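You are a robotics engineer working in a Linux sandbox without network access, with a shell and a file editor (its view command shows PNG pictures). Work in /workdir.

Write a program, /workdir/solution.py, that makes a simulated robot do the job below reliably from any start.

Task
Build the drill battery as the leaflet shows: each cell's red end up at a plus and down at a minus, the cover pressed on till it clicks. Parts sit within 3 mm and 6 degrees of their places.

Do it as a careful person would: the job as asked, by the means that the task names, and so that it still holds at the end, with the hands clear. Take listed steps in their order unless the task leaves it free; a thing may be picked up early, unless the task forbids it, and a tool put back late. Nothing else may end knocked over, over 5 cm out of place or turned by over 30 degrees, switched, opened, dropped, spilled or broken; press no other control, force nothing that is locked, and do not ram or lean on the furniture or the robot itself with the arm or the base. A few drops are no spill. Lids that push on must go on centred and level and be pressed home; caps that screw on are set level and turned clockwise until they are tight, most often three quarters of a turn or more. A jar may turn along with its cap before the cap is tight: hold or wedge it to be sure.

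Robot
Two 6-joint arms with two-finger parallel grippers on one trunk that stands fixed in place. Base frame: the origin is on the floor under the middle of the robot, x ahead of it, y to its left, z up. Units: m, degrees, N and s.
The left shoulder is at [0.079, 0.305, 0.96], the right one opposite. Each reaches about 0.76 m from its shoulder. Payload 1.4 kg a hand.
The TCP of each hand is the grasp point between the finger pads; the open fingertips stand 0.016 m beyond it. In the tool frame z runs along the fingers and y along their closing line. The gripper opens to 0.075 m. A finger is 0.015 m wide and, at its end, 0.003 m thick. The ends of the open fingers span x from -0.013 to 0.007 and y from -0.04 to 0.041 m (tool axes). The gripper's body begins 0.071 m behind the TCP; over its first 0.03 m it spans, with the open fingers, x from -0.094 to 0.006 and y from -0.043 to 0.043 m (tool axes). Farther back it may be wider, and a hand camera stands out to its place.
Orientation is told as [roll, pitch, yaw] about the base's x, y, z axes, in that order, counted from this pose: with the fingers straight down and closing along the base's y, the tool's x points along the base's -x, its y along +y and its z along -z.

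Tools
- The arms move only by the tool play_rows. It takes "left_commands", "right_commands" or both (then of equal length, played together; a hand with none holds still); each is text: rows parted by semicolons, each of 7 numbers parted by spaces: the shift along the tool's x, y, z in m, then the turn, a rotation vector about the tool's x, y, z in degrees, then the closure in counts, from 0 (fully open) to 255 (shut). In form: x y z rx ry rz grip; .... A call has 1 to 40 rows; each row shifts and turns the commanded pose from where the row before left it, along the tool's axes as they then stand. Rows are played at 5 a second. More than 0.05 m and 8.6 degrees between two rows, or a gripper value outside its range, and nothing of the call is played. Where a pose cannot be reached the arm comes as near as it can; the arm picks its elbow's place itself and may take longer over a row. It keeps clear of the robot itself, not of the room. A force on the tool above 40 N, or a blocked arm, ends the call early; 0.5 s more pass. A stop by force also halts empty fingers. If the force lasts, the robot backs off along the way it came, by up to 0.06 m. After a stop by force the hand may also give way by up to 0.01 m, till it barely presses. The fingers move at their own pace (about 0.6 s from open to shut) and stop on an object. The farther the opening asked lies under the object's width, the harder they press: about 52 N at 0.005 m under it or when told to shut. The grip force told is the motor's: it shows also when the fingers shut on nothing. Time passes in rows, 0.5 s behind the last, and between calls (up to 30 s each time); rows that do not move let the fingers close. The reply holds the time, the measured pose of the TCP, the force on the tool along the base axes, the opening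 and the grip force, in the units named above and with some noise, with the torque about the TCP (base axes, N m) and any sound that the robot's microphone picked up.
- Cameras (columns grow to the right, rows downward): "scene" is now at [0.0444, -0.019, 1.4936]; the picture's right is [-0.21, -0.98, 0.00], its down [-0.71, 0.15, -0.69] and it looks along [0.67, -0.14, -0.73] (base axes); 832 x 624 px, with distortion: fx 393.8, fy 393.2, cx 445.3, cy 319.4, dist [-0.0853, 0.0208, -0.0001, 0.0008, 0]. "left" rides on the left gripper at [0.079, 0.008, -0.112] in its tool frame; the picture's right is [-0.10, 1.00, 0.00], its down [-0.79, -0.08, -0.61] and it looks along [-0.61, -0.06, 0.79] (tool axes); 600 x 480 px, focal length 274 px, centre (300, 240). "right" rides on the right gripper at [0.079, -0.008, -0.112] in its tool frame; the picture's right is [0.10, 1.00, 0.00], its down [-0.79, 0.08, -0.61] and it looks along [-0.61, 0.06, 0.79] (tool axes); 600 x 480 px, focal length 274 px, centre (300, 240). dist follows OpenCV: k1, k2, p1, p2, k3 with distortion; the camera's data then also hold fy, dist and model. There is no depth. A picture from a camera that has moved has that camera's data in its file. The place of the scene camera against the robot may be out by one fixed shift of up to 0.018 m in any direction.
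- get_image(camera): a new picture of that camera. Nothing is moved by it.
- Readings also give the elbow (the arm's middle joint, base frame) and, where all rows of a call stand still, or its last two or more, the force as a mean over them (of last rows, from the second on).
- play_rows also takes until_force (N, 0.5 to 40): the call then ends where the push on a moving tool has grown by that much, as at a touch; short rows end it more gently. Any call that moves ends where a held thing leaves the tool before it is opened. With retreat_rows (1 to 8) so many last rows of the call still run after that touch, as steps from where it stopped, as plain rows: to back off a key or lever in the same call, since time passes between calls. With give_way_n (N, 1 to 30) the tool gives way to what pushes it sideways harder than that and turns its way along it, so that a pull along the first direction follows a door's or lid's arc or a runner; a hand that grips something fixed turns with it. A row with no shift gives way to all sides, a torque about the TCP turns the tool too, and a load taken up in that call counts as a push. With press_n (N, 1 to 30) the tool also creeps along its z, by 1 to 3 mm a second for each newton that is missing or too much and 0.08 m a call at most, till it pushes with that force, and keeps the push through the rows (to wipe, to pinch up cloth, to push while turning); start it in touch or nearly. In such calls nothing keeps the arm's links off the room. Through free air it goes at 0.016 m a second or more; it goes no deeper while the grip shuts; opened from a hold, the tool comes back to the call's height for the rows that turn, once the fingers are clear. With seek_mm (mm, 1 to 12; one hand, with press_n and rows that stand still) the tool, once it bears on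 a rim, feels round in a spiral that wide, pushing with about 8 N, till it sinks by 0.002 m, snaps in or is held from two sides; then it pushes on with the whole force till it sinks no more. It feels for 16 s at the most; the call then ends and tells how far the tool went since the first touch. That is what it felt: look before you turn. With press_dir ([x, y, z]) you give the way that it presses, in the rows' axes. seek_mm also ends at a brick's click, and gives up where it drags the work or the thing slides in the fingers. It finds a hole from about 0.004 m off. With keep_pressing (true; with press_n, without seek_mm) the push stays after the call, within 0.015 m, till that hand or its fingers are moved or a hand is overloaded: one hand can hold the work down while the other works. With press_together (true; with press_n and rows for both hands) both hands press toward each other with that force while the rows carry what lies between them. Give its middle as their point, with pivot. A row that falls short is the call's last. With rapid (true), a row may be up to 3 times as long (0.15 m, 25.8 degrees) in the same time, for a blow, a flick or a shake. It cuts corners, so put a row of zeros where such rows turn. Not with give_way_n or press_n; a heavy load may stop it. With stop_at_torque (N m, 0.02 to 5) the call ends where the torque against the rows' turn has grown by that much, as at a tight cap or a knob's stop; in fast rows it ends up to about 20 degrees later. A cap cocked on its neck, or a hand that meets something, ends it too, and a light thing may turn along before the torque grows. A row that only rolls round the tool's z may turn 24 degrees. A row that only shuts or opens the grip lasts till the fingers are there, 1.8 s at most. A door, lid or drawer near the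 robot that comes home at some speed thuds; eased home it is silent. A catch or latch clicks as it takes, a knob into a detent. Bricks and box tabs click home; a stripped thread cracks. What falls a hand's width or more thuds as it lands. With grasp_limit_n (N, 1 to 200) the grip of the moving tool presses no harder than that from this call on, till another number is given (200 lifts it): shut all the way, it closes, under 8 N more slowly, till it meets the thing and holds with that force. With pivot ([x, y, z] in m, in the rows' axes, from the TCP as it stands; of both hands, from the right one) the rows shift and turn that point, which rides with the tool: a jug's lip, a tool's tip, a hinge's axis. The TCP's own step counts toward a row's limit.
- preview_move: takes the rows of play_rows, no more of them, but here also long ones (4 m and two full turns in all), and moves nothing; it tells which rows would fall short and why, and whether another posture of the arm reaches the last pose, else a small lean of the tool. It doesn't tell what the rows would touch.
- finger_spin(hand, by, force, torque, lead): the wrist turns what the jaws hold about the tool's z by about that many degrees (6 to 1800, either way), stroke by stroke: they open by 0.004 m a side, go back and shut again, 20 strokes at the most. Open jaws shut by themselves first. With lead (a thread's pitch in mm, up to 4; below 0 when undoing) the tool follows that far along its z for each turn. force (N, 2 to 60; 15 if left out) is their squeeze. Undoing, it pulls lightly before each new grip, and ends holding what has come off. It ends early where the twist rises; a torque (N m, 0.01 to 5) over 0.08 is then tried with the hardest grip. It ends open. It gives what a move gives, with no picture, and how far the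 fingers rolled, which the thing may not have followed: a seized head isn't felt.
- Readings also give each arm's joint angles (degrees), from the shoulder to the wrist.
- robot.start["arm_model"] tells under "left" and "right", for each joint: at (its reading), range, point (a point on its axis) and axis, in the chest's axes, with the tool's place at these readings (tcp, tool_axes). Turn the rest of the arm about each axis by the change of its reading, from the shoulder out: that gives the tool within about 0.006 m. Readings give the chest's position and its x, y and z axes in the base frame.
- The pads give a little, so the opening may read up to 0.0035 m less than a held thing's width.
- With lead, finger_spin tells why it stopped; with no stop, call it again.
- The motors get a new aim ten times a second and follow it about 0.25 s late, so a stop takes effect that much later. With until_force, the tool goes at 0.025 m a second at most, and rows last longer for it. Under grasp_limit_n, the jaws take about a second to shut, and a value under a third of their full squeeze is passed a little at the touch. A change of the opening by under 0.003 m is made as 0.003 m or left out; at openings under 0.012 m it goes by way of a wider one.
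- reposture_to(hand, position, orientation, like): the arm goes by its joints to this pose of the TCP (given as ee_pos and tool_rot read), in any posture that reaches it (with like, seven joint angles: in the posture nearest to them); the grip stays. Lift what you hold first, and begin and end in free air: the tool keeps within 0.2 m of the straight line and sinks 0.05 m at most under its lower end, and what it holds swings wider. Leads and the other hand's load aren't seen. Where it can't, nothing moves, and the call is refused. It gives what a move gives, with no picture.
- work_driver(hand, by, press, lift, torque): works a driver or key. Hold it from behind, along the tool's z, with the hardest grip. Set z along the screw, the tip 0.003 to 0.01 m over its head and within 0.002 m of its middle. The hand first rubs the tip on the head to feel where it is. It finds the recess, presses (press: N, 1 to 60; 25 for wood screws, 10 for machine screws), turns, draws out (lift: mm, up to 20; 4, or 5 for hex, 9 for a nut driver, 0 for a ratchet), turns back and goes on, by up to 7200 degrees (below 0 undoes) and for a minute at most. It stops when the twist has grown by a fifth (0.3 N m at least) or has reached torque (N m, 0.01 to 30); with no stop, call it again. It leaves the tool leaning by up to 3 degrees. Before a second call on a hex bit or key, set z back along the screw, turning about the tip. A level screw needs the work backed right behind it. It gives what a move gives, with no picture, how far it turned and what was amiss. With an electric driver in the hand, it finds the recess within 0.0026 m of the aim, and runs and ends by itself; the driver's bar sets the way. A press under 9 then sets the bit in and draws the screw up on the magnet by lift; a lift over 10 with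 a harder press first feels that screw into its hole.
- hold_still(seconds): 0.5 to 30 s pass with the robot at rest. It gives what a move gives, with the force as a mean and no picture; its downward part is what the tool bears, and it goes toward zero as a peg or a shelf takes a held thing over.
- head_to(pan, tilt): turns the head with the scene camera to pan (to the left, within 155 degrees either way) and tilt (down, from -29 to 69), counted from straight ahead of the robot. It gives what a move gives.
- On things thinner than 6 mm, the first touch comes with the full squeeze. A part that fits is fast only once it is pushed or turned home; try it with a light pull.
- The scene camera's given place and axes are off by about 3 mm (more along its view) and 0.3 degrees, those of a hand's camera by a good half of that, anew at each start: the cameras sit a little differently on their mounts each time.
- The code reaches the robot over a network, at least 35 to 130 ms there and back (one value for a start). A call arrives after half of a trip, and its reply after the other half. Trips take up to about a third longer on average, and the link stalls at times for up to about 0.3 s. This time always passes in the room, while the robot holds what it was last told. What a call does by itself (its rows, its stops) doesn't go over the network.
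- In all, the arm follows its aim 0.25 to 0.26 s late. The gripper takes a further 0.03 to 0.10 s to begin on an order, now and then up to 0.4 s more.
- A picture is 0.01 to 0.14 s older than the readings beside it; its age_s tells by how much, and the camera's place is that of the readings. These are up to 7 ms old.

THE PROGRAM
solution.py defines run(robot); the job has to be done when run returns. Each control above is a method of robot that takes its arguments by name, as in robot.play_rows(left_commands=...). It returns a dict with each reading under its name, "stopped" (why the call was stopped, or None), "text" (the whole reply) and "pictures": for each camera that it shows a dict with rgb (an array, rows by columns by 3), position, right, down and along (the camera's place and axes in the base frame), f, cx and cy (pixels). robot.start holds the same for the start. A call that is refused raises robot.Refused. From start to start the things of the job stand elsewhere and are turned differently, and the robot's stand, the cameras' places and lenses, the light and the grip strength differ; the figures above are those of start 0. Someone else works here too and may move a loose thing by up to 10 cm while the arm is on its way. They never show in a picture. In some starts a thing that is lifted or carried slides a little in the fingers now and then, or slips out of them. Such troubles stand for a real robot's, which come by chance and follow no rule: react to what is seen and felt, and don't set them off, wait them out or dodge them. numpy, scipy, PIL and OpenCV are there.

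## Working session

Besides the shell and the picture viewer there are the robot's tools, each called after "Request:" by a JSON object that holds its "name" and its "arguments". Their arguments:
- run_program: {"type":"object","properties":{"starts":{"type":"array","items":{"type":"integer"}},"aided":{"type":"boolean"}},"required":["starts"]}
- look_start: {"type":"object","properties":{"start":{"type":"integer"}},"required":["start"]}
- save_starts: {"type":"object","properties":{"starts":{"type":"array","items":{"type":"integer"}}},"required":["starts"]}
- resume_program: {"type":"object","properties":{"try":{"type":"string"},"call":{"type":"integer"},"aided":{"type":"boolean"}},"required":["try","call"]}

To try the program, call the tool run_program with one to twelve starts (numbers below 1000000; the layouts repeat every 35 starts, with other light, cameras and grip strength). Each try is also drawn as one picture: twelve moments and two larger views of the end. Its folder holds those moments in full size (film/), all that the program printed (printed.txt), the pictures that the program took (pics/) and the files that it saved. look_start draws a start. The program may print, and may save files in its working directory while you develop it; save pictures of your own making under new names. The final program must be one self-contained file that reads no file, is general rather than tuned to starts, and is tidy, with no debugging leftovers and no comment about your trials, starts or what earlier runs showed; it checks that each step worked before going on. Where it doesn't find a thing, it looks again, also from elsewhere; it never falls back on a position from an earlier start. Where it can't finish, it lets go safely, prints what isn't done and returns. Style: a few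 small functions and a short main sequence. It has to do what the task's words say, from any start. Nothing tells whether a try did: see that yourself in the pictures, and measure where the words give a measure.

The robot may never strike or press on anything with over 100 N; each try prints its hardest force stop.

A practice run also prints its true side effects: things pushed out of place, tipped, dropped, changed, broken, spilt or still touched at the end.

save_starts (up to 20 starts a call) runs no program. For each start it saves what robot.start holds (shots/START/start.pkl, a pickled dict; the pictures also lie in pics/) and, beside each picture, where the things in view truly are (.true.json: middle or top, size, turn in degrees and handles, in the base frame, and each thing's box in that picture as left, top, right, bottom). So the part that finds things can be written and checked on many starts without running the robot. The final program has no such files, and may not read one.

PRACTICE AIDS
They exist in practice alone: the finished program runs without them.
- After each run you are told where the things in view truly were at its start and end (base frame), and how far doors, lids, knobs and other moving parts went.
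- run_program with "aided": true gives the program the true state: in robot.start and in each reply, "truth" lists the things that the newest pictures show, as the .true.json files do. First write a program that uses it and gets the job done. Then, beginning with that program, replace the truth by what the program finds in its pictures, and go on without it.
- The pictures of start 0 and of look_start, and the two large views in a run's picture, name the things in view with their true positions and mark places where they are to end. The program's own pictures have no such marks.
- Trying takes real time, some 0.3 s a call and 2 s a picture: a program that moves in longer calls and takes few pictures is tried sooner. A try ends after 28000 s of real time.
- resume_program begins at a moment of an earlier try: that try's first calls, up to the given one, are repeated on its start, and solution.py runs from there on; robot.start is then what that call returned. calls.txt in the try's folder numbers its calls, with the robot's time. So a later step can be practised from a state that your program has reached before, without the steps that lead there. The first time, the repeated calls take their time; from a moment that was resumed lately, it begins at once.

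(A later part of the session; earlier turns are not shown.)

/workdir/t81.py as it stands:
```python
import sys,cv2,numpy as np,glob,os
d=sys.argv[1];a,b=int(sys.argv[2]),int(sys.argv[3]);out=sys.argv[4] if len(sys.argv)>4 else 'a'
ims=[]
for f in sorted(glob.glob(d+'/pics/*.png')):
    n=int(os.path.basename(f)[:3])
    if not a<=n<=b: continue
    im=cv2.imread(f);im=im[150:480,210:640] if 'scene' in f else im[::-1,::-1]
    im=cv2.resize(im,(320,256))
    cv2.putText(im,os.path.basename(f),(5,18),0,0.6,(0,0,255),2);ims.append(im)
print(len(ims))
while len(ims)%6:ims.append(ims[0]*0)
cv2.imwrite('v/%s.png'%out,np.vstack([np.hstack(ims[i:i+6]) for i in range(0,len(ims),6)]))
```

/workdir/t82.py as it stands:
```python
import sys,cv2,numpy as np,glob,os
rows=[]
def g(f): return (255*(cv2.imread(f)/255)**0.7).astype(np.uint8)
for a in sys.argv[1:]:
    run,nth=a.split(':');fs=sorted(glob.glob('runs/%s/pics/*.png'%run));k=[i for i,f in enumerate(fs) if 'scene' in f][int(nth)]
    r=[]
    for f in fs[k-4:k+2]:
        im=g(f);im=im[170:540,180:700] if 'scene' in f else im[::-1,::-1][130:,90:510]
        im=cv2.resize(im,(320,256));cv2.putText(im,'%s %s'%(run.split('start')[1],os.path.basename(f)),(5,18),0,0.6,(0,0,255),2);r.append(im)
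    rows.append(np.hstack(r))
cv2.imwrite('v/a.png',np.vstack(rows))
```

View /workdir/v/a.png

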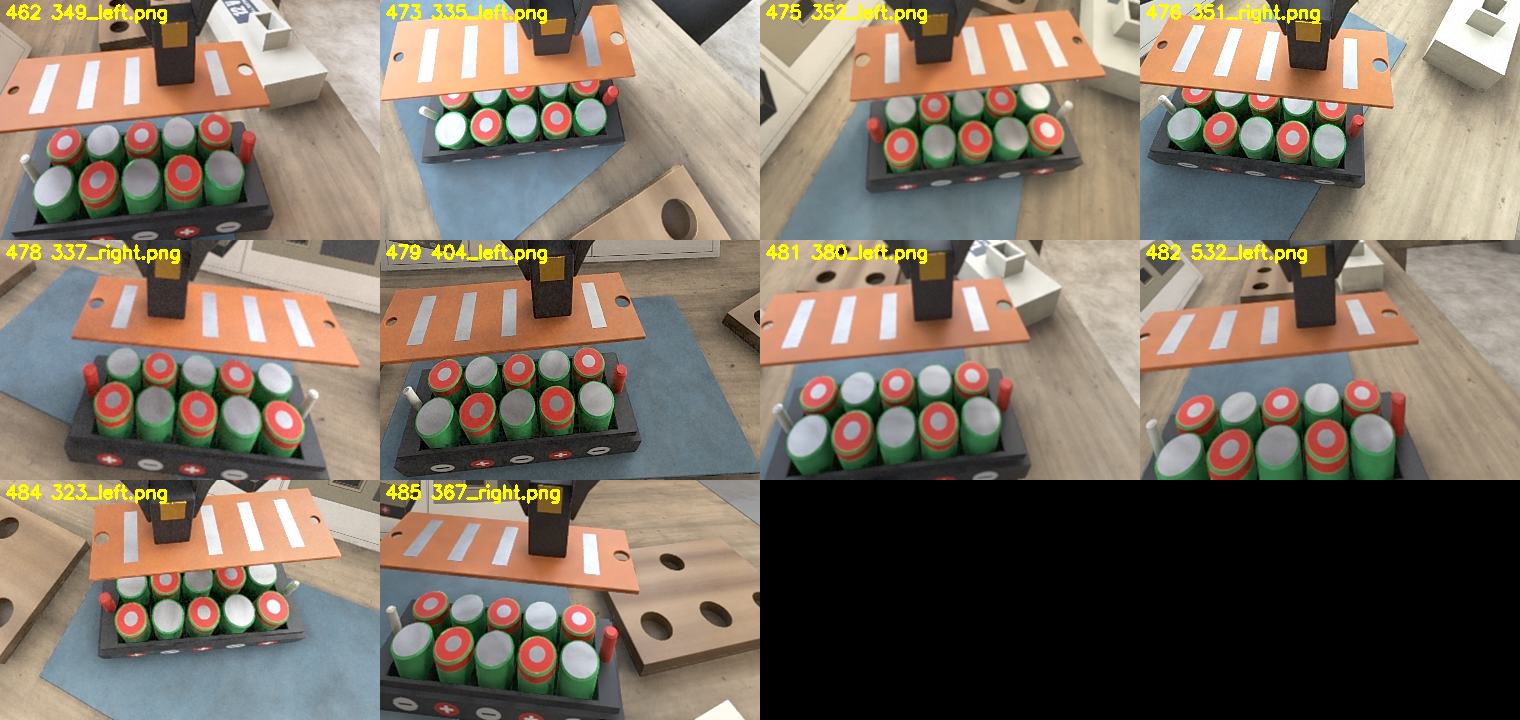

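View /workdir/v/b.png

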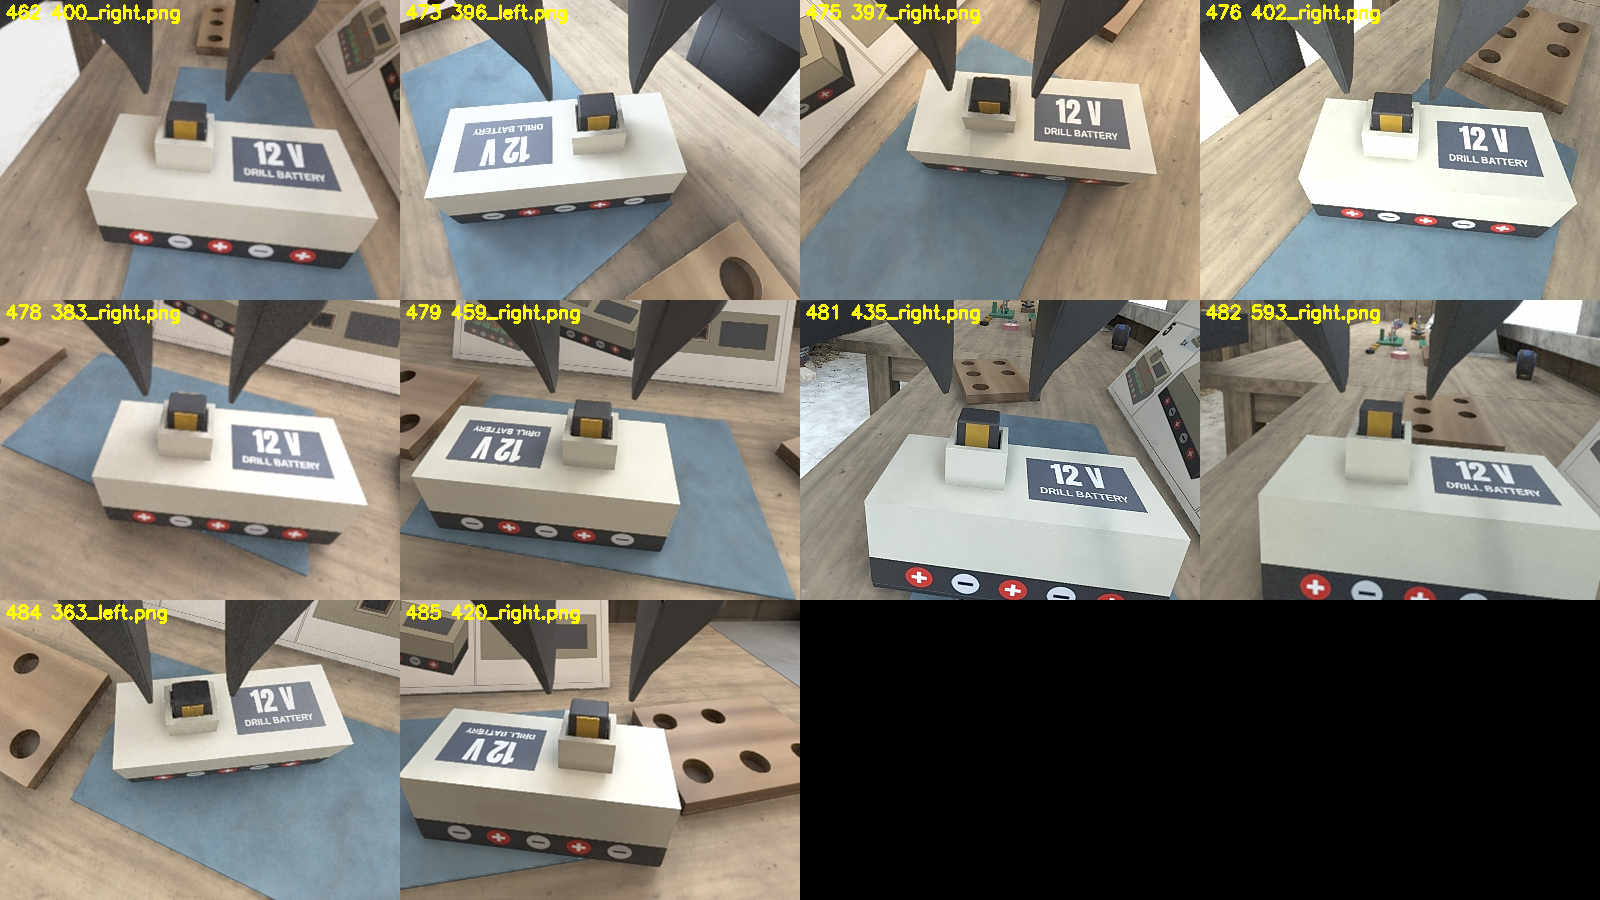

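```bash
cd /workdir && python t82.py 051_start475:4 051_start479:4 051_start479:5 051_start481:4 && cp v/a.png v/c.png && python t82.py 051_start482:4 051_start482:5 051_start482:6 051_start484:3
```

```text
(no output)
```

View /workdir/v/c.png

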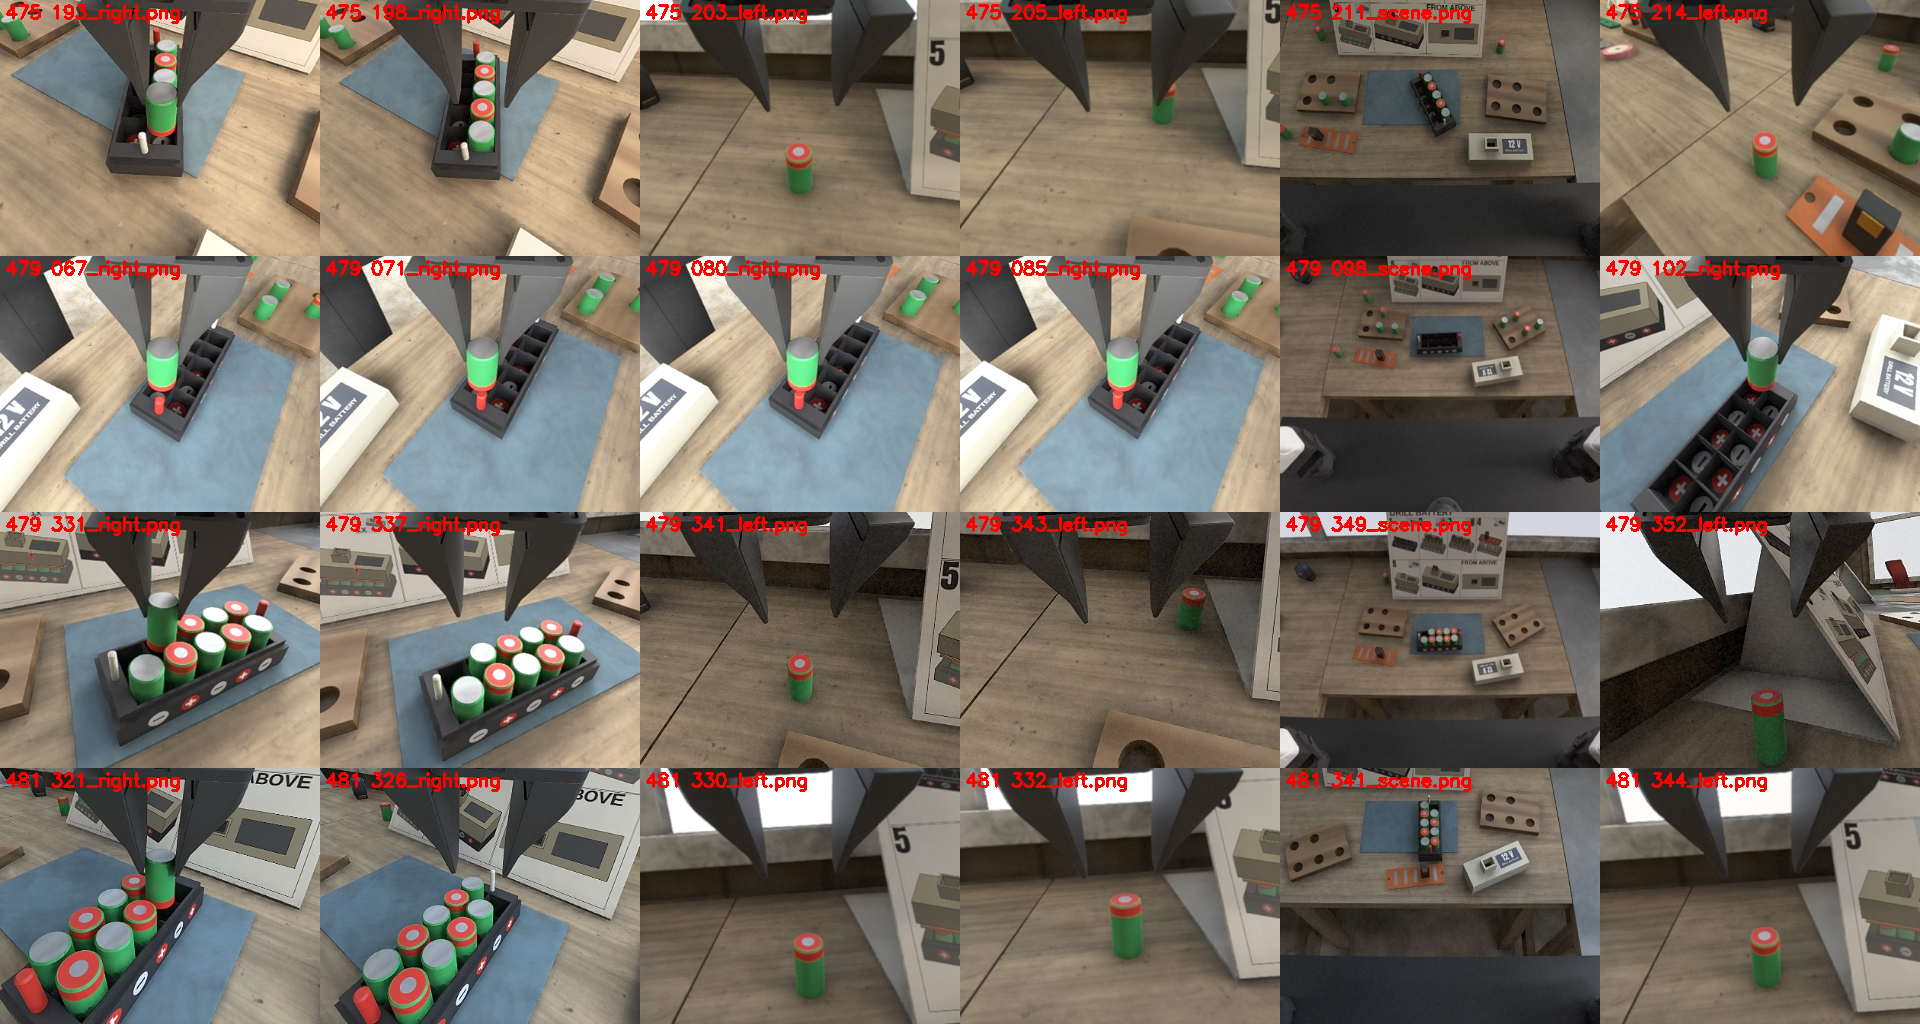

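View /workdir/v/a.png

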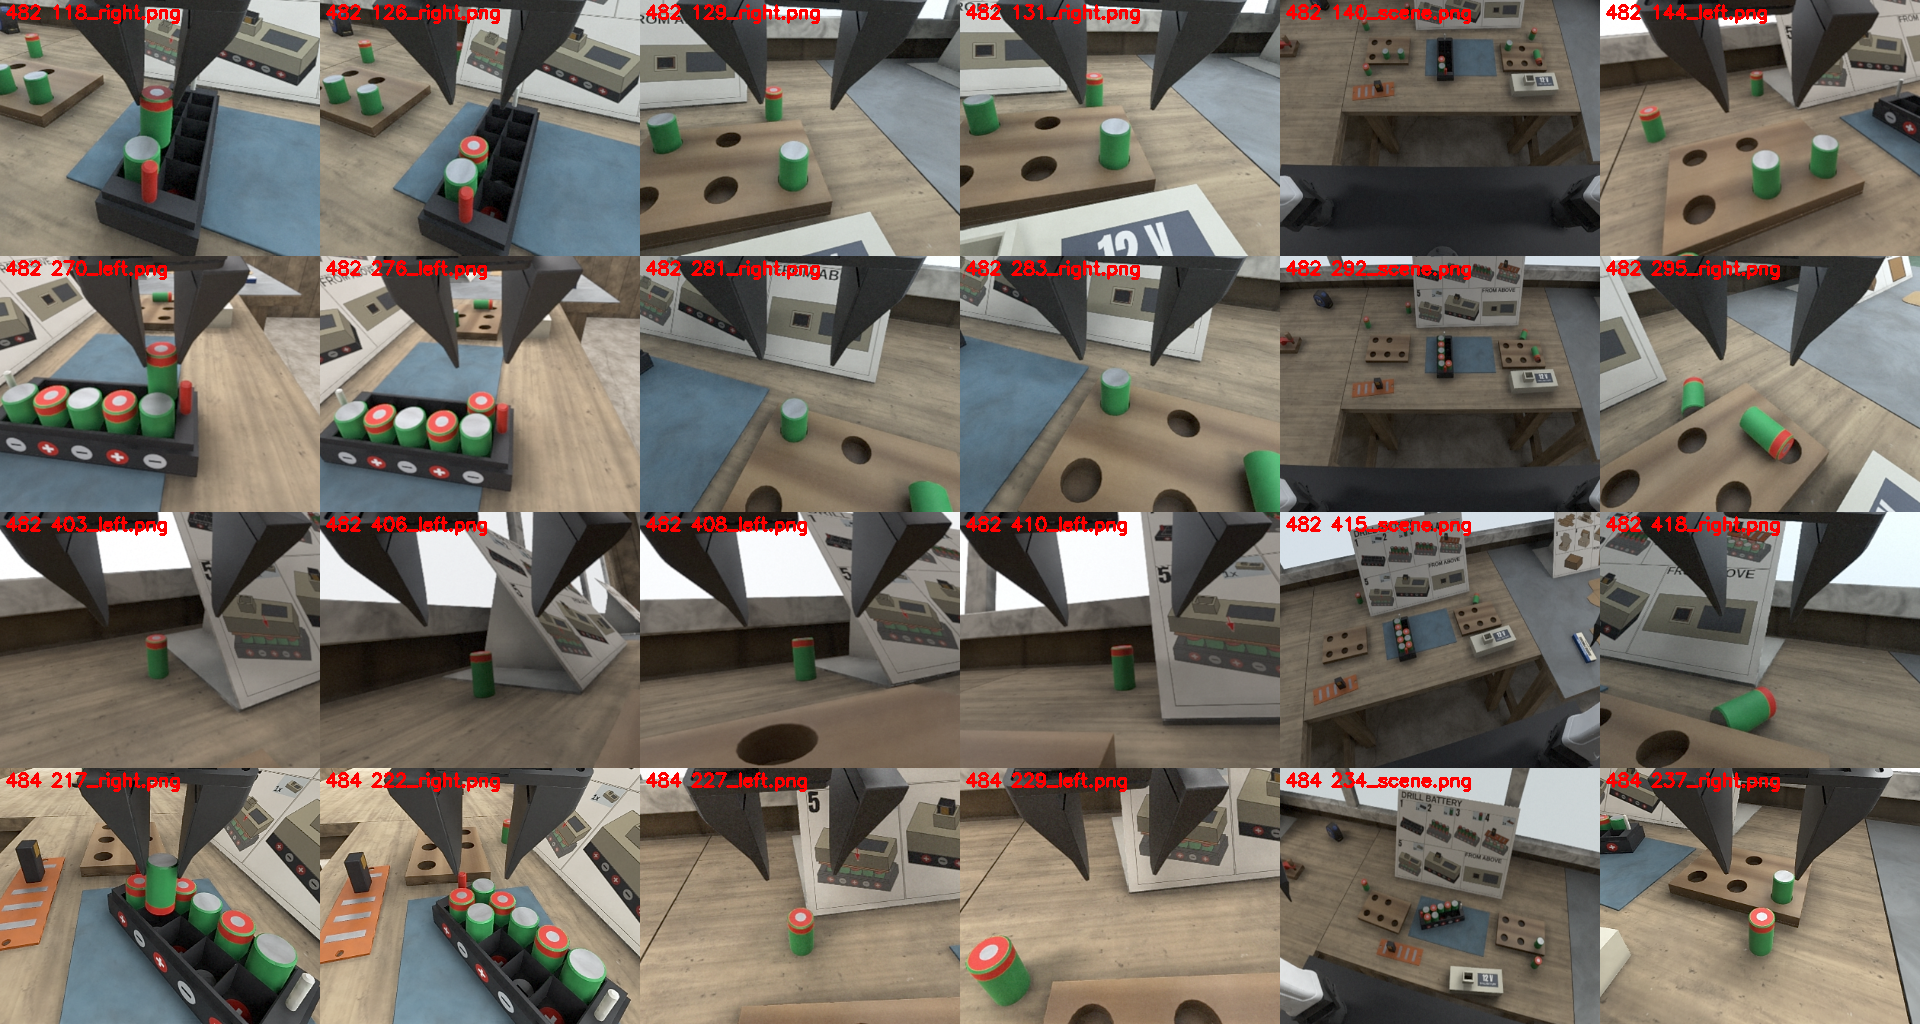

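```bash
cd /workdir && ls runs/051_start482; python - <<'EOF'
import glob,os,json
for r,a,b in (('051_start481',326,345),('051_start482',126,145),('051_start482',276,296)):
    print(r,[os.path.basename(f) for f in sorted(glob.glob('runs/%s/pics/*.png'%r)) if a<=int(os.path.basename(f)[:3])<=b])
EOF
grep -n -B12 "head_to" runs/051_start481/calls.txt | tail -14; echo; grep -n -B12 "head_to" runs/051_start482/calls.txt | tail -42 | head -28; python t81.py runs/051_start482 281 440
```

```text
calls.txt
film
film.png
pics
printed.txt
solution.py
051_start481 ['326_right.png', '330_left.png', '332_left.png', '341_scene.png', '344_left.png']
051_start482 ['126_right.png', '129_right.png', '131_right.png', '140_scene.png', '144_left.png']
051_start482 ['276_left.png', '281_right.png', '283_right.png', '292_scene.png', '295_right.png']
--
289-289 443.4 s play_rows
290-290 444.2 s reposture_to
291-291 449.2 s play_rows
292-292 449.2 s get_image
293-293 451.3 s play_rows
294-294 451.4 s get_image
295-295 453.2 s play_rows
296-296 454.7 s play_rows
297-297 457.1 s play_rows
298-298 457.9 s reposture_to
299-299 459.4 s play_rows
300-300 464.2 s play_rows
301:301 465.4 s head_to

--
104-104 172.3 s play_rows
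105-105 172.4 s get_image
106-106 176.9 s play_rows
107-107 177.0 s get_image
108-108 178.6 s play_rows
109-109 178.7 s get_image
110-110 180.5 s play_rows
111-111 182.1 s play_rows
112-112 184.6 s play_rows
113-113 185.4 s reposture_to
114-114 187.0 s play_rows
115-115 191.0 s play_rows
116:116 192.2 s head_to
--
243-243 381.0 s play_rows
244-244 381.9 s reposture_to
245-245 386.4 s play_rows
246-246 386.5 s get_image
247-247 388.1 s play_rows
248-248 388.2 s get_image
249-249 390.0 s play_rows
250-250 391.0 s play_rows
251-251 393.9 s play_rows
252-252 394.7 s reposture_to
253-253 396.3 s play_rows
254-254 400.9 s play_rows
255:255 402.1 s head_to
47
```

View /workdir/v/a.png

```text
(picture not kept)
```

Request:
{"name": "run_program", "arguments": {"starts": [486,487,488,489,506,507,509,512,515,518]}}

```text
start 486: the program ran to its end; ended at 579 s after 364 calls; force stops 0; side effects: none; picture: runs/052_start486/film.png
truly, at the start (base frame, m): battery case middle [0.523, 0.039, 0.771], turned -126.0 degrees; battery cell middle [0.55, 0.418, 0.761], turned -162.0 degrees; battery cell middle [0.542, 0.299, 0.765], turned 91.0 degrees; battery cell middle [0.543, 0.244, 0.765], turned 91.0 degrees; battery cell middle [0.611, 0.395, 0.761], turned 71.0 degrees; battery cell middle [0.602, 0.301, 0.765], turned 91.0 degrees; battery cell middle [0.524, -0.165, 0.765], turned 88.0 degrees; battery cell middle [0.523, -0.22, 0.765], turned 88.0 degrees; battery cell middle [0.521, -0.275, 0.765], turned 88.0 degrees; battery cell middle [0.584, -0.167, 0.765], turned 88.0 degrees; battery cell middle [0.668, -0.244, 0.761], turned 173.0 degrees; link board middle [0.442, 0.305, 0.765], turned -79.0 degrees; battery cover middle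 [0.432, -0.192, 0.77], turned -82.0 degrees; cell block middle [0.553, -0.221, 0.748], turned -92.0 degrees; punch box middle [0.33, -0.54, 0.748], turned -4.0 degrees; cell block middle [0.572, 0.3, 0.748], turned -89.0 degrees
truly, at the end (base frame, m): battery case middle [0.517, 0.002, 0.771], turned -75.0 degrees; battery cell middle [0.506, -0.002, 0.768], turned 25.0 degrees; battery cell middle [0.498, 0.022, 0.768], turned 134.0 degrees; battery cell middle [0.492, 0.047, 0.768], turned 118.0 degrees; battery cell middle [0.512, -0.026, 0.768], turned 130.0 degrees; battery cell middle [0.518, -0.05, 0.768], turned 142.0 degrees; link board middle [0.517, 0.002, 0.815], turned -75.0 degrees; battery cover middle [0.517, 0.002, 0.796], turned -75.0 degrees; punch box middle [0.33, -0.54, 0.748], turned -4.0 degrees; brown mailer left inner wall middle [0.348, -0.642, 0.741], turned to -0.0 degrees (shut 90.0, open 0.0); brown mailer left wall top middle [0.348, -0.674, 0.741], turned to -0.0 degrees (shut 90.0, open 0.0); brown mailer left front ear middle [0.273, -0.72, 0.741], turned to -0.0 degrees (shut 90.0, open 0.0); brown mailer left outer wall middle [0.348, -0.707, 0.741], turned to -0.0 degrees (shut 90.0, open 0.0); brown mailer left back ear middle [0.423, -0.72, 0.741], turned to 0.0 degrees (shut 90.0, open 0.0); brown mailer front wall middle [0.271, -0.815, 0.741], turned to 0.0 degrees (shut 90.0, open 0.0); brown mailer middle [0.348, -0.815, 0.741], turned -90.0 degrees
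truly, parts that move: brown mailer left front ear turns from 90 (shut) to 0 (open) degrees: -0 at the start, -0 to -0 on the way, -0 at the end; brown mailer front wall turns from 90 (shut) to 0 (open) degrees: 0 at the start, 0 to 0 on the way, 0 at the end; brown mailer left inner wall turns from 90 (shut) to 0 (open) degrees: -0 at the start, -0 to -0 on the way, -0 at the end; brown mailer left wall top turns from 90 (shut) to 0 (open) degrees: -0 at the start, -0 to -0 on the way, -0 at the end; brown mailer left outer wall turns from 90 (shut) to 0 (open) degrees: -0 at the start, -0 to -0 on the way, -0 at the end; brown mailer left back ear turns from 90 (shut) to 0 (open) degrees: 0 at the start, 0 to 0 on the way, 0 at the end

start 487: the program ran to its end; ended at 618 s after 361 calls; force stops 0; side effects: none; picture: runs/052_start487/film.png
truly, at the start (base frame, m): battery case middle [0.387, -0.091, 0.771], turned 146.0 degrees; battery cell middle [0.26, 0.296, 0.761], turned -151.0 degrees; battery cell middle [0.378, 0.163, 0.765], turned 95.0 degrees; battery cell middle [0.382, 0.108, 0.765], turned 95.0 degrees; battery cell middle [0.38, 0.288, 0.761], turned 106.0 degrees; battery cell middle [0.549, 0.249, 0.761], turned 69.0 degrees; battery cell middle [0.375, -0.255, 0.765], turned 90.0 degrees; battery cell middle [0.375, -0.31, 0.765], turned 90.0 degrees; battery cell middle [0.375, -0.365, 0.765], turned 90.0 degrees; battery cell middle [0.435, -0.255, 0.765], turned 90.0 degrees; battery cell middle [0.58, -0.292, 0.761], turned -82.0 degrees; link board middle [0.268, 0.155, 0.765], turned -115.0 degrees; battery cover middle [0.265, -0.259, 0.77], turned -95.0 degrees; cell block middle [0.405, -0.31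, 0.748], turned -90.0 degrees; cell block middle [0.407, 0.165, 0.748], turned -85.0 degrees; leaflet middle [0.608, -0.027, 0.873], turned -86.0 degrees
truly, at the end (base frame, m): battery case middle [0.387, -0.005, 0.771], turned -146.0 degrees; battery cell middle [0.379, 0.005, 0.768], turned 124.0 degrees; battery cell middle [0.359, -0.008, 0.768], turned 99.0 degrees; battery cell middle [0.4, 0.019, 0.768], turned 116.0 degrees; battery cell middle [0.421, 0.033, 0.768], turned 133.0 degrees; battery cell middle [0.338, -0.023, 0.768], turned -76.0 degrees; link board middle [0.387, -0.005, 0.815], turned -146.0 degrees; battery cover middle [0.387, -0.005, 0.796], turned -146.0 degrees; punch box middle [0.18, -0.64, 0.748], turned -4.0 degrees; hand crank middle [0.44, 0.611, 0.79], turned 90.0 degrees; small grindstone middle [0.34, 0.675, 0.748], turned -90.0 degrees; brown mailer left inner wall middle [0.198, -0.742, 0.741], turned to -0.0 degrees (shut 90.0, open 0.0); tool rest middle [0.44, 0.692, 0.786], turned -90.0 degrees; cell block middle [0.405, -0.31, 0.748], turned -90.0 degrees; brown mailer left wall top middle [0.198, -0.774, 0.741], turned to -0.0 degrees (shut 90.0, open 0.0); peg block middle [0.44, 0.7, 0.758], turned -90.0 degrees
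truly, parts that move: brown mailer left inner wall turns from 90 (shut) to 0 (open) degrees: -0 at the start, -0 to -0 on the way, -0 at the end; brown mailer left wall top turns from 90 (shut) to 0 (open) degrees: -0 at the start, -0 to -0 on the way, -0 at the end

start 488: the program ran to its end; ended at 575 s after 360 calls; force stops 0; side effects: none; picture: runs/052_start488/film.png
truly, at the start (base frame, m): battery case middle [0.473, 0.045, 0.771], turned 21.0 degrees; battery cell middle [0.507, 0.38, 0.761], turned -174.0 degrees; battery cell middle [0.471, 0.278, 0.765], turned 90.0 degrees; battery cell middle [0.47, 0.223, 0.765], turned 90.0 degrees; battery cell middle [0.604, 0.355, 0.761], turned -100.0 degrees; battery cell middle [0.531, 0.278, 0.765], turned 90.0 degrees; battery cell middle [0.52, -0.155, 0.765], turned 82.0 degrees; battery cell middle [0.512, -0.209, 0.765], turned 82.0 degrees; battery cell middle [0.504, -0.263, 0.765], turned 82.0 degrees; battery cell middle [0.58, -0.163, 0.765], turned 82.0 degrees; battery cell middle [0.572, -0.218, 0.765], turned 82.0 degrees; link board middle [0.369, 0.348, 0.765], turned -99.0 degrees; battery cover middle [0.404, -0.194, 0.77], turned -90.0 degrees; cell block middle [0.542, -0.213, 0.748], turned -98.0 degrees; cell block middle [0.501, 0.278, 0.748], turned -90.0 degrees; punch box middle [0.28, -0.54, 0.748], turned -4.0 degrees
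truly, at the end (base frame, m): battery case middle [0.467, -0.018, 0.771], turned -75.0 degrees; battery cell middle [0.467, -0.069, 0.768], turned -130.0 degrees; battery cell middle [0.448, 0.003, 0.768], turned 127.0 degrees; battery cell middle [0.442, 0.027, 0.768], turned 129.0 degrees; battery cell middle [0.461, -0.046, 0.768], turned 125.0 degrees; battery cell middle [0.455, -0.021, 0.768], turned 125.0 degrees; link board middle [0.466, -0.018, 0.815], turned -75.0 degrees; battery cover middle [0.467, -0.018, 0.796], turned -76.0 degrees; punch box middle [0.28, -0.54, 0.748], turned -4.0 degrees; brown mailer left inner wall middle [0.298, -0.642, 0.741], turned to -0.0 degrees (shut 90.0, open 0.0); brown mailer left wall top middle [0.298, -0.674, 0.741], turned to -0.0 degrees (shut 90.0, open 0.0); brown mailer left front ear middle [0.223, -0.72, 0.741], turned to -0.0 degrees (shut 90.0, open 0.0); brown mailer left outer wall middle [0.298, -0.707, 0.741], turned to -0.0 degrees (shut 90.0, open 0.0); brown mailer left back ear middle [0.373, -0.72, 0.741], turned to 0.0 degrees (shut 90.0, open 0.0); brown mailer front wall middle [0.221, -0.815, 0.741], turned to 0.0 degrees (shut 90.0, open 0.0); brown mailer middle [0.298, -0.815, 0.741], turned -90.0 degrees
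truly, parts that move: brown mailer left inner wall turns from 90 (shut) to 0 (open) degrees: -0 at the start, -0 to -0 on the way, -0 at the end; brown mailer left lid wing turns from 90 (shut) to 0 (open) degrees: 0 at the start, 0 to 0 on the way, 0 at the end; brown mailer left wall top turns from 90 (shut) to 0 (open) degrees: -0 at the start, -0 to -0 on the way, -0 at the end; brown mailer left front ear turns from 90 (shut) to 0 (open) degrees: -0 at the start, -0 to -0 on the way, -0 at the end; brown mailer left outer wall turns from 90 (shut) to 0 (open) degrees: -0 at the start, -0 to -0 on the way, -0 at the end; brown mailer left back ear turns from 90 (shut) to 0 (open) degrees: 0 at the start, 0 to 0 on the way, 0 at the end; brown mailer front wall turns from 90 (shut) to 0 (open) degrees: 0 at the start, 0 to 0 on the way, 0 at the end

start 489: the program ran to its end; ended at 700 s after 410 calls; force stops 0; side effects: none; picture: runs/052_start489/film.png
truly, at the start (base frame, m): battery case middle [0.57, 0.118, 0.771], turned 138.0 degrees; battery cell middle [0.406, 0.301, 0.761], turned -115.0 degrees; battery cell middle [0.501, 0.292, 0.765], turned 98.0 degrees; battery cell middle [0.629, 0.363, 0.761], turned -64.0 degrees; battery cell middle [0.532, -0.174, 0.765], turned 82.0 degrees; battery cell middle [0.525, -0.229, 0.765], turned 82.0 degrees; battery cell middle [0.517, -0.283, 0.765], turned 82.0 degrees; battery cell middle [0.592, -0.183, 0.765], turned 82.0 degrees; battery cell middle [0.741, -0.205, 0.761], turned 82.0 degrees; link board middle [0.441, 0.068, 0.765], turned -84.0 degrees; battery cover middle [0.403, -0.128, 0.77], turned -91.0 degrees; punch box middle [0.33, -0.54, 0.748], turned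 -4.0 degrees; brown mailer left inner wall middle [0.348, -0.642, 0.741], turned to -0.0 degrees (shut 90.0, open 0.0); brown mailer left wall top middle [0.348, -0.674, 0.741], turned to -0.0 degrees (shut 90.0, open 0.0); brown mailer left front ear middle [0.273, -0.719, 0.741], turned to -0.0 degrees (shut 90.0, open 0.0); brown mailer left outer wall middle [0.348, -0.707, 0.741], turned to -0.0 degrees (shut 90.0, open 0.0)
truly, at the end (base frame, m): battery case middle [0.535, 0.093, 0.771], turned -117.0 degrees; link board middle [0.534, 0.094, 0.815], turned -117.0 degrees; battery cover middle [0.535, 0.093, 0.796], turned -117.0 degrees; punch box middle [0.33, -0.54, 0.748], turned -4.0 degrees; brown mailer left inner wall middle [0.348, -0.642, 0.741], turned to -0.0 degrees (shut 90.0, open 0.0); brown mailer left wall top middle [0.348, -0.674, 0.741], turned to -0.0 degrees (shut 90.0, open 0.0); brown mailer left front ear middle [0.273, -0.719, 0.741], turned to -0.0 degrees (shut 90.0, open 0.0); brown mailer left outer wall middle [0.348, -0.707, 0.741], turned to -0.0 degrees (shut 90.0, open 0.0); brown mailer left back ear middle [0.424, -0.719, 0.741], turned to 0.0 degrees (shut 90.0, open 0.0); brown mailer front wall middle [0.272, -0.815, 0.741], turned to 0.0 degrees (shut 90.0, open 0.0); brown mailer middle [0.348, -0.815, 0.741], turned -90.0 degrees
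truly, parts that move: brown mailer left inner wall turns from 90 (shut) to 0 (open) degrees: -0 at the start, -0 to -0 on the way, -0 at the end; brown mailer left wall top turns from 90 (shut) to 0 (open) degrees: -0 at the start, -0 to -0 on the way, -0 at the end; brown mailer left front ear turns from 90 (shut) to 0 (open) degrees: -0 at the start, -0 to -0 on the way, -0 at the end; brown mailer left outer wall turns from 90 (shut) to 0 (open) degrees: -0 at the start, -0 to -0 on the way, -0 at the end; brown mailer left back ear turns from 90 (shut) to 0 (open) degrees: 0 at the start, 0 to 0 on the way, 0 at the end; brown mailer front wall turns from 90 (shut) to 0 (open) degrees: 0 at the start, 0 to 0 on the way, 0 at the end

start 506: the program ran to its end; ended at 554 s after 351 calls; force stops 0; side effects: none; picture: runs/052_start506/film.png
truly, at the start (base frame, m): battery case middle [0.517, 0.071, 0.771], turned 102.0 degrees; battery cell middle [0.397, 0.4, 0.761], turned -100.0 degrees; battery cell middle [0.464, 0.279, 0.765], turned 89.0 degrees; battery cell middle [0.463, 0.224, 0.765], turned 89.0 degrees; battery cell middle [0.666, 0.314, 0.761], turned 58.0 degrees; battery cell middle [0.593, 0.219, 0.761], turned -155.0 degrees; battery cell middle [0.469, -0.161, 0.765], turned 105.0 degrees; battery cell middle [0.483, -0.214, 0.765], turned 105.0 degrees; battery cell middle [0.498, -0.267, 0.765], turned 105.0 degrees; battery cell middle [0.527, -0.145, 0.765], turned 105.0 degrees; battery cell middle [0.62, -0.259, 0.761], turned -102.0 degrees; link board middle [0.365, 0.152, 0.765], turned -74.0 degrees; battery cover middle [0.384, -0.178, 0.77], turned -84.0 degrees; punch box middle [0.28, -0.54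, 0.748], turned -4.0 degrees; brown mailer left inner wall middle [0.298, -0.642, 0.741], turned to -0.0 degrees (shut 90.0, open 0.0); brown mailer left wall top middle [0.298, -0.674, 0.741], turned to -0.0 degrees (shut 90.0, open 0.0)
truly, at the end (base frame, m): battery case middle [0.468, 0.069, 0.771], turned -103.0 degrees; link board middle [0.467, 0.07, 0.815], turned -103.0 degrees; battery cover middle [0.468, 0.069, 0.796], turned -103.0 degrees; punch box middle [0.28, -0.54, 0.748], turned -4.0 degrees; brown mailer left inner wall middle [0.298, -0.642, 0.741], turned to -0.0 degrees (shut 90.0, open 0.0); brown mailer left wall top middle [0.298, -0.674, 0.741], turned to -0.0 degrees (shut 90.0, open 0.0); brown mailer left front ear middle [0.223, -0.72, 0.741], turned to -0.0 degrees (shut 90.0, open 0.0); brown mailer left outer wall middle [0.298, -0.707, 0.741], turned to -0.0 degrees (shut 90.0, open 0.0); brown mailer left back ear middle [0.373, -0.72, 0.741], turned to 0.0 degrees (shut 90.0, open 0.0); brown mailer front wall middle [0.221, -0.815, 0.741], turned to 0.0 degrees (shut 90.0, open 0.0); cell block middle [0.493, 0.278, 0.748], turned -92.0 degrees; brown mailer left lid wing middle [0.45, -0.727, 0.741], turned to 0.0 degrees (shut 90.0, open 0.0); brown mailer middle [0.298, -0.815, 0.741], turned -90.0 degrees; small grindstone middle [0.44, 0.775, 0.748], turned -90.0 degrees; hand crank middle [0.54, 0.711, 0.79], turned 90.0 degrees
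truly, parts that move: brown mailer left inner wall turns from 90 (shut) to 0 (open) degrees: -0 at the start, -0 to -0 on the way, -0 at the end; brown mailer left wall top turns from 90 (shut) to 0 (open) degrees: -0 at the start, -0 to -0 on the way, -0 at the end; brown mailer left front ear turns from 90 (shut) to 0 (open) degrees: -0 at the start, -0 to -0 on the way, -0 at the end; brown mailer left outer wall turns from 90 (shut) to 0 (open) degrees: -0 at the start, -0 to -0 on the way, -0 at the end; brown mailer left back ear turns from 90 (shut) to 0 (open) degrees: 0 at the start, 0 to 0 on the way, 0 at the end; brown mailer front wall turns from 90 (shut) to 0 (open) degrees: 0 at the start, 0 to 0 on the way, 0 at the end; brown mailer left lid wing turns from 90 (shut) to 0 (open) degrees: 0 at the start, 0 to 0 on the way, 0 at the end

start 507: the program ran to its end; ended at 697 s after 411 calls; force stops 0; side effects: none; picture: runs/052_start507/film.png
truly, at the start (base frame, m): battery case middle [0.537, 0.024, 0.771], turned -164.0 degrees; battery cell middle [0.398, 0.379, 0.761], turned 107.0 degrees; battery cell middle [0.515, 0.285, 0.765], turned 90.0 degrees; battery cell middle [0.515, 0.23, 0.765], turned 90.0 degrees; battery cell middle [0.559, 0.425, 0.761], turned 179.0 degrees; battery cell middle [0.657, 0.389, 0.761], turned 35.0 degrees; battery cell middle [0.519, -0.154, 0.765], turned 90.0 degrees; battery cell middle [0.519, -0.209, 0.765], turned 90.0 degrees; battery cell middle [0.519, -0.264, 0.765], turned 90.0 degrees; battery cell middle [0.579, -0.154, 0.765], turned 90.0 degrees; battery cell middle [0.778, -0.197, 0.761], turned -113.0 degrees; link board middle [0.421, 0.245, 0.765],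 turned 77.0 degrees; battery cover middle [0.418, -0.164, 0.77], turned -99.0 degrees; cell block middle [0.549, -0.209, 0.748], turned -90.0 degrees; cell block middle [0.545, 0.285, 0.748], turned -90.0 degrees; punch box middle [0.33, -0.54, 0.748], turned -4.0 degrees
truly, at the end (base frame, m): battery case middle [0.515, 0.064, 0.771], turned -104.0 degrees; link board middle [0.516, 0.064, 0.815], turned -104.0 degrees; battery cover middle [0.515, 0.064, 0.796], turned -104.0 degrees; punch box middle [0.33, -0.54, 0.748], turned -4.0 degrees; brown mailer left inner wall middle [0.348, -0.642, 0.741], turned to -0.0 degrees (shut 90.0, open 0.0); brown mailer left wall top middle [0.348, -0.674, 0.741], turned to -0.0 degrees (shut 90.0, open 0.0); brown mailer left front ear middle [0.273, -0.72, 0.741], turned to -0.0 degrees (shut 90.0, open 0.0); brown mailer left outer wall middle [0.348, -0.707, 0.741], turned to -0.0 degrees (shut 90.0, open 0.0); brown mailer left back ear middle [0.423, -0.72, 0.741], turned to 0.0 degrees (shut 90.0, open 0.0); brown mailer front wall middle [0.271, -0.815, 0.741], turned to 0.0 degrees (shut 90.0, open 0.0); brown mailer middle [0.348, -0.815, 0.741], turned -90.0 degrees
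truly, parts that move: brown mailer left inner wall turns from 90 (shut) to 0 (open) degrees: -0 at the start, -0 to -0 on the way, -0 at the end; brown mailer left back ear turns from 90 (shut) to 0 (open) degrees: 0 at the start, 0 to 0 on the way, 0 at the end; brown mailer left wall top turns from 90 (shut) to 0 (open) degrees: -0 at the start, -0 to -0 on the way, -0 at the end; brown mailer left front ear turns from 90 (shut) to 0 (open) degrees: -0 at the start, -0 to -0 on the way, -0 at the end; brown mailer left outer wall turns from 90 (shut) to 0 (open) degrees: -0 at the start, -0 to -0 on the way, -0 at the end; brown mailer front wall turns from 90 (shut) to 0 (open) degrees: 0 at the start, 0 to 0 on the way, 0 at the end

start 509: the program ran to its end; ended at 622 s after 394 calls; force stops 0; side effects: none; picture: runs/052_start509/film.png
truly, at the start (base frame, m): battery case middle [0.541, -0.089, 0.771], turned 78.0 degrees; battery cell middle [0.486, 0.224, 0.761], turned -56.0 degrees; battery cell middle [0.475, 0.13, 0.765], turned 90.0 degrees; battery cell middle [0.475, 0.075, 0.765], turned 90.0 degrees; battery cell middle [0.685, 0.156, 0.761], turned 39.0 degrees; battery cell middle [0.67, 0.1, 0.761], turned -108.0 degrees; battery cell middle [0.477, -0.298, 0.765], turned 91.0 degrees; battery cell middle [0.438, -0.369, 0.761], turned 146.0 degrees; battery cell middle [0.479, -0.408, 0.765], turned 91.0 degrees; battery cell middle [0.537, -0.297, 0.765], turned 91.0 degrees; battery cell middle [0.651, -0.426, 0.761], turned -126.0 degrees; link board middle [0.379, -0.021, 0.765], turned 71.0 degrees; battery cover middle [0.367, -0.328, 0.77], turned -95.0 degrees; cell block middle [0.508, -0.352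, 0.748], turned -89.0 degrees; small grindstone middle [0.44, 0.625, 0.748], turned -90.0 degrees; tool rest middle [0.54, 0.642, 0.786], turned -90.0 degrees
truly, at the end (base frame, m): battery case middle [0.485, -0.146, 0.771], turned 31.0 degrees; battery cell middle [0.448, -0.182, 0.768], turned -86.0 degrees; battery cell middle [0.47, -0.17, 0.768], turned 30.0 degrees; battery cell middle [0.491, -0.157, 0.768], turned 39.0 degrees; battery cell middle [0.534, -0.132, 0.768], turned -73.0 degrees; battery cell middle [0.436, -0.161, 0.768], turned 154.0 degrees; battery cell middle [0.457, -0.148, 0.768], turned -169.0 degrees; battery cell middle [0.479, -0.136, 0.768], turned 137.0 degrees; battery cell middle [0.522, -0.11, 0.768], turned 91.0 degrees; link board middle [0.486, -0.147, 0.815], turned 31.0 degrees; battery cover middle [0.485, -0.146, 0.796], turned 31.0 degrees; punch box middle [0.28, -0.69, 0.748], turned -4.0 degrees; small grindstone middle [0.44, 0.625, 0.748], turned -90.0 degrees; brown mailer left inner wall middle [0.298, -0.792, 0.741], turned to -0.0 degrees (shut 90.0, open 0.0); hand crank middle [0.54, 0.561, 0.79], turned 90.0 degrees; cell block middle [0.507, -0.352, 0.748], turned -89.0 degrees
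truly, parts that move: brown mailer left inner wall turns from 90 (shut) to 0 (open) degrees: -0 at the start, -0 to -0 on the way, -0 at the end

start 512: the program ran to its end; ended at 594 s after 354 calls; force stops 0; side effects: none; picture: runs/052_start512/film.png
truly, at the start (base frame, m): battery case middle [0.427, -0.039, 0.771], turned -136.0 degrees; battery cell middle [0.495, 0.309, 0.761], turned -43.0 degrees; battery cell middle [0.425, 0.18, 0.765], turned 90.0 degrees; battery cell middle [0.425, 0.125, 0.765], turned 90.0 degrees; battery cell middle [0.677, 0.193, 0.761], turned -18.0 degrees; battery cell middle [0.558, 0.143, 0.761], turned -12.0 degrees; battery cell middle [0.392, -0.305, 0.765], turned 94.0 degrees; battery cell middle [0.396, -0.36, 0.765], turned 94.0 degrees; battery cell middle [0.4, -0.414, 0.765], turned 94.0 degrees; battery cell middle [0.452, -0.301, 0.765], turned 94.0 degrees; battery cell middle [0.528, -0.306, 0.761], turned 100.0 degrees; link board middle [0.344, 0.195, 0.765], turned -90.0 degrees; battery cover middle [0.308, -0.283, 0.77], turned -82.0 degrees; cell block middle [0.426, -0.358, 0.748], turned -86.0 degrees; cell block middle [0.455, 0.18, 0.748], turned -90.0 degrees; hand crank middle [0.49, 0.611, 0.79], turned 90.0 degrees
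truly, at the end (base frame, m): battery case middle [0.416, -0.07, 0.771], turned -89.0 degrees; battery cell middle [0.405, -0.12, 0.768], turned -54.0 degrees; battery cell middle [0.404, -0.07, 0.768], turned -61.0 degrees; battery cell middle [0.404, -0.095, 0.768], turned 140.0 degrees; battery cell middle [0.403, -0.045, 0.768], turned 126.0 degrees; battery cell middle [0.404, -0.02, 0.768], turned 134.0 degrees; link board middle [0.416, -0.069, 0.815], turned -89.0 degrees; battery cover middle [0.416, -0.07, 0.796], turned -89.0 degrees; punch box middle [0.23, -0.64, 0.748], turned -4.0 degrees; cell block middle [0.425, -0.358, 0.748], turned -86.0 degrees; small grindstone middle [0.39, 0.675, 0.748], turned -90.0 degrees; brown mailer left inner wall middle [0.248, -0.742, 0.741], turned to -0.0 degrees (shut 90.0, open 0.0); hand crank middle [0.49, 0.611, 0.79], turned 90.0 degrees; brown mailer left wall top middle [0.248, -0.774, 0.741], turned to -0.0 degrees (shut 90.0, open 0.0); tool rest middle [0.49, 0.692, 0.786], turned -90.0 degrees; brown mailer left outer wall middle [0.248, -0.807, 0.741], turned to -0.0 degrees (shut 90.0, open 0.0)
truly, parts that move: brown mailer left inner wall turns from 90 (shut) to 0 (open) degrees: -0 at the start, -0 to -0 on the way, -0 at the end; brown mailer left wall top turns from 90 (shut) to 0 (open) degrees: -0 at the start, -0 to -0 on the way, -0 at the end; brown mailer left outer wall turns from 90 (shut) to 0 (open) degrees: -0 at the start, -0 to -0 on the way, -0 at the end

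start 515: the program ran to its end; ended at 680 s after 430 calls; force stops 0; side effects: none; picture: runs/052_start515/film.png
truly, at the start (base frame, m): battery case middle [0.461, 0.015, 0.77], turned 37.0 degrees; battery cell middle [0.592, 0.395, 0.761], turned 179.0 degrees; battery cell middle [0.525, 0.28, 0.765], turned 90.0 degrees; battery cell middle [0.525, 0.225, 0.765], turned 90.0 degrees; battery cell middle [0.675, 0.309, 0.761], turned 7.0 degrees; battery cell middle [0.651, 0.216, 0.761], turned -134.0 degrees; battery cell middle [0.505, -0.191, 0.765], turned 97.0 degrees; battery cell middle [0.512, -0.245, 0.765], turned 97.0 degrees; battery cell middle [0.519, -0.3, 0.765], turned 97.0 degrees; battery cell middle [0.565, -0.183, 0.765], turned 97.0 degrees; battery cell middle [0.704, -0.214, 0.761], turned 20.0 degrees; link board middle [0.433, 0.264, 0.765], turned -89.0 degrees; battery cover middle [0.415, -0.155, 0.77], turned -87.0 degrees; cell block middle [0.542, -0.242, 0.748], turned -83.0 degrees; punch box middle [0.33, -0.54, 0.748], turned -4.0 degrees; cell block middle [0.555, 0.28, 0.748], turned -90.0 degrees
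truly, at the end (base frame, m): battery case middle [0.518, 0.041, 0.771], turned -90.0 degrees; link board middle [0.518, 0.04, 0.815], turned -90.0 degrees; battery cover middle [0.518, 0.041, 0.796], turned -90.0 degrees; punch box middle [0.33, -0.54, 0.748], turned -4.0 degrees; brown mailer left inner wall middle [0.348, -0.642, 0.741], turned to -0.0 degrees (shut 90.0, open 0.0); brown mailer left wall top middle [0.348, -0.674, 0.741], turned to -0.0 degrees (shut 90.0, open 0.0); brown mailer left front ear middle [0.273, -0.72, 0.741], turned to -0.0 degrees (shut 90.0, open 0.0); brown mailer left outer wall middle [0.348, -0.707, 0.741], turned to -0.0 degrees (shut 90.0, open 0.0); brown mailer left back ear middle [0.423, -0.72, 0.741], turned to 0.0 degrees (shut 90.0, open 0.0); brown mailer front wall middle [0.271, -0.815, 0.741], turned to 0.0 degrees (shut 90.0, open 0.0); brown mailer middle [0.348, -0.815, 0.741], turned -90.0 degrees
truly, parts that move: brown mailer front wall turns from 90 (shut) to 0 (open) degrees: 0 at the start, 0 to 0 on the way, 0 at the end; brown mailer left lid wing turns from 90 (shut) to 0 (open) degrees: 0 at the start, 0 to 0 on the way, 0 at the end; brown mailer left inner wall turns from 90 (shut) to 0 (open) degrees: -0 at the start, -0 to -0 on the way, -0 at the end; brown mailer left wall top turns from 90 (shut) to 0 (open) degrees: -0 at the start, -0 to -0 on the way, -0 at the end; brown mailer left front ear turns from 90 (shut) to 0 (open) degrees: -0 at the start, -0 to -0 on the way, -0 at the end; brown mailer left outer wall turns from 90 (shut) to 0 (open) degrees: -0 at the start, -0 to -0 on the way, -0 at the end; brown mailer left back ear turns from 90 (shut) to 0 (open) degrees: 0 at the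 start, 0 to 0 on the way, 0 at the end

start 518: the program ran to its end; ended at 724 s after 424 calls; force stops 0; side effects: none; picture: runs/052_start518/film.png
truly, at the start (base frame, m): battery case middle [0.566, -0.174, 0.771], turned -29.0 degrees; battery cell middle [0.46, 0.254, 0.761], turned 28.0 degrees; battery cell middle [0.53, 0.147, 0.765], turned 86.0 degrees; battery cell middle [0.526, 0.092, 0.765], turned 86.0 degrees; battery cell middle [0.575, 0.273, 0.761], turned 131.0 degrees; battery cell middle [0.683, 0.152, 0.761], turned -109.0 degrees; battery cell middle [0.527, -0.304, 0.765], turned 95.0 degrees; battery cell middle [0.532, -0.359, 0.765], turned 95.0 degrees; battery cell middle [0.537, -0.414, 0.765], turned 95.0 degrees; battery cell middle [0.586, -0.299, 0.765], turned 95.0 degrees; battery cell middle [0.661, -0.36, 0.761], turned -180.0 degrees; link board middle [0.447, 0.083, 0.765], turned -100.0 degrees; battery cover middle [0.424, -0.336, 0.77], turned -82.0 degrees; cell block middle [0.561, -0.356, 0.748], turned -85.0 degrees; small grindstone middle [0.49, 0.625, 0.748], turned -90.0 degrees; cell block middle [0.56, 0.145, 0.748], turned -94.0 degrees
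truly, at the end (base frame, m): battery case middle [0.512, -0.079, 0.771], turned -75.0 degrees; battery cell middle [0.5, -0.082, 0.768], turned 13.0 degrees; battery cell middle [0.511, -0.028, 0.768], turned 51.0 degrees; battery cell middle [0.517, -0.052, 0.768], turned 71.0 degrees; battery cell middle [0.513, -0.131, 0.768], turned -115.0 degrees; battery cell middle [0.524, -0.076, 0.768], turned 154.0 degrees; battery cell middle [0.531, -0.1, 0.768], turned 48.0 degrees; battery cell middle [0.537, -0.125, 0.768], turned 174.0 degrees; battery cell middle [0.494, -0.059, 0.768], turned 155.0 degrees; battery cell middle [0.487, -0.034, 0.768], turned -134.0 degrees; link board middle [0.512, -0.079, 0.815], turned -75.0 degrees; battery cover middle [0.512, -0.079, 0.796], turned -75.0 degrees; punch box middle [0.33, -0.69, 0.748], turned -4.0 degrees; small grindstone middle [0.49, 0.625, 0.748], turned -90.0 degrees; brown mailer left inner wall middle [0.348, -0.792, 0.741], turned to -0.0 degrees (shut 90.0, open 0.0); hand crank middle [0.59, 0.561, 0.79], turned 90.0 degrees
truly, parts that move: brown mailer left inner wall turns from 90 (shut) to 0 (open) degrees: -0 at the start, -0 to -0 on the way, -0 at the end
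```

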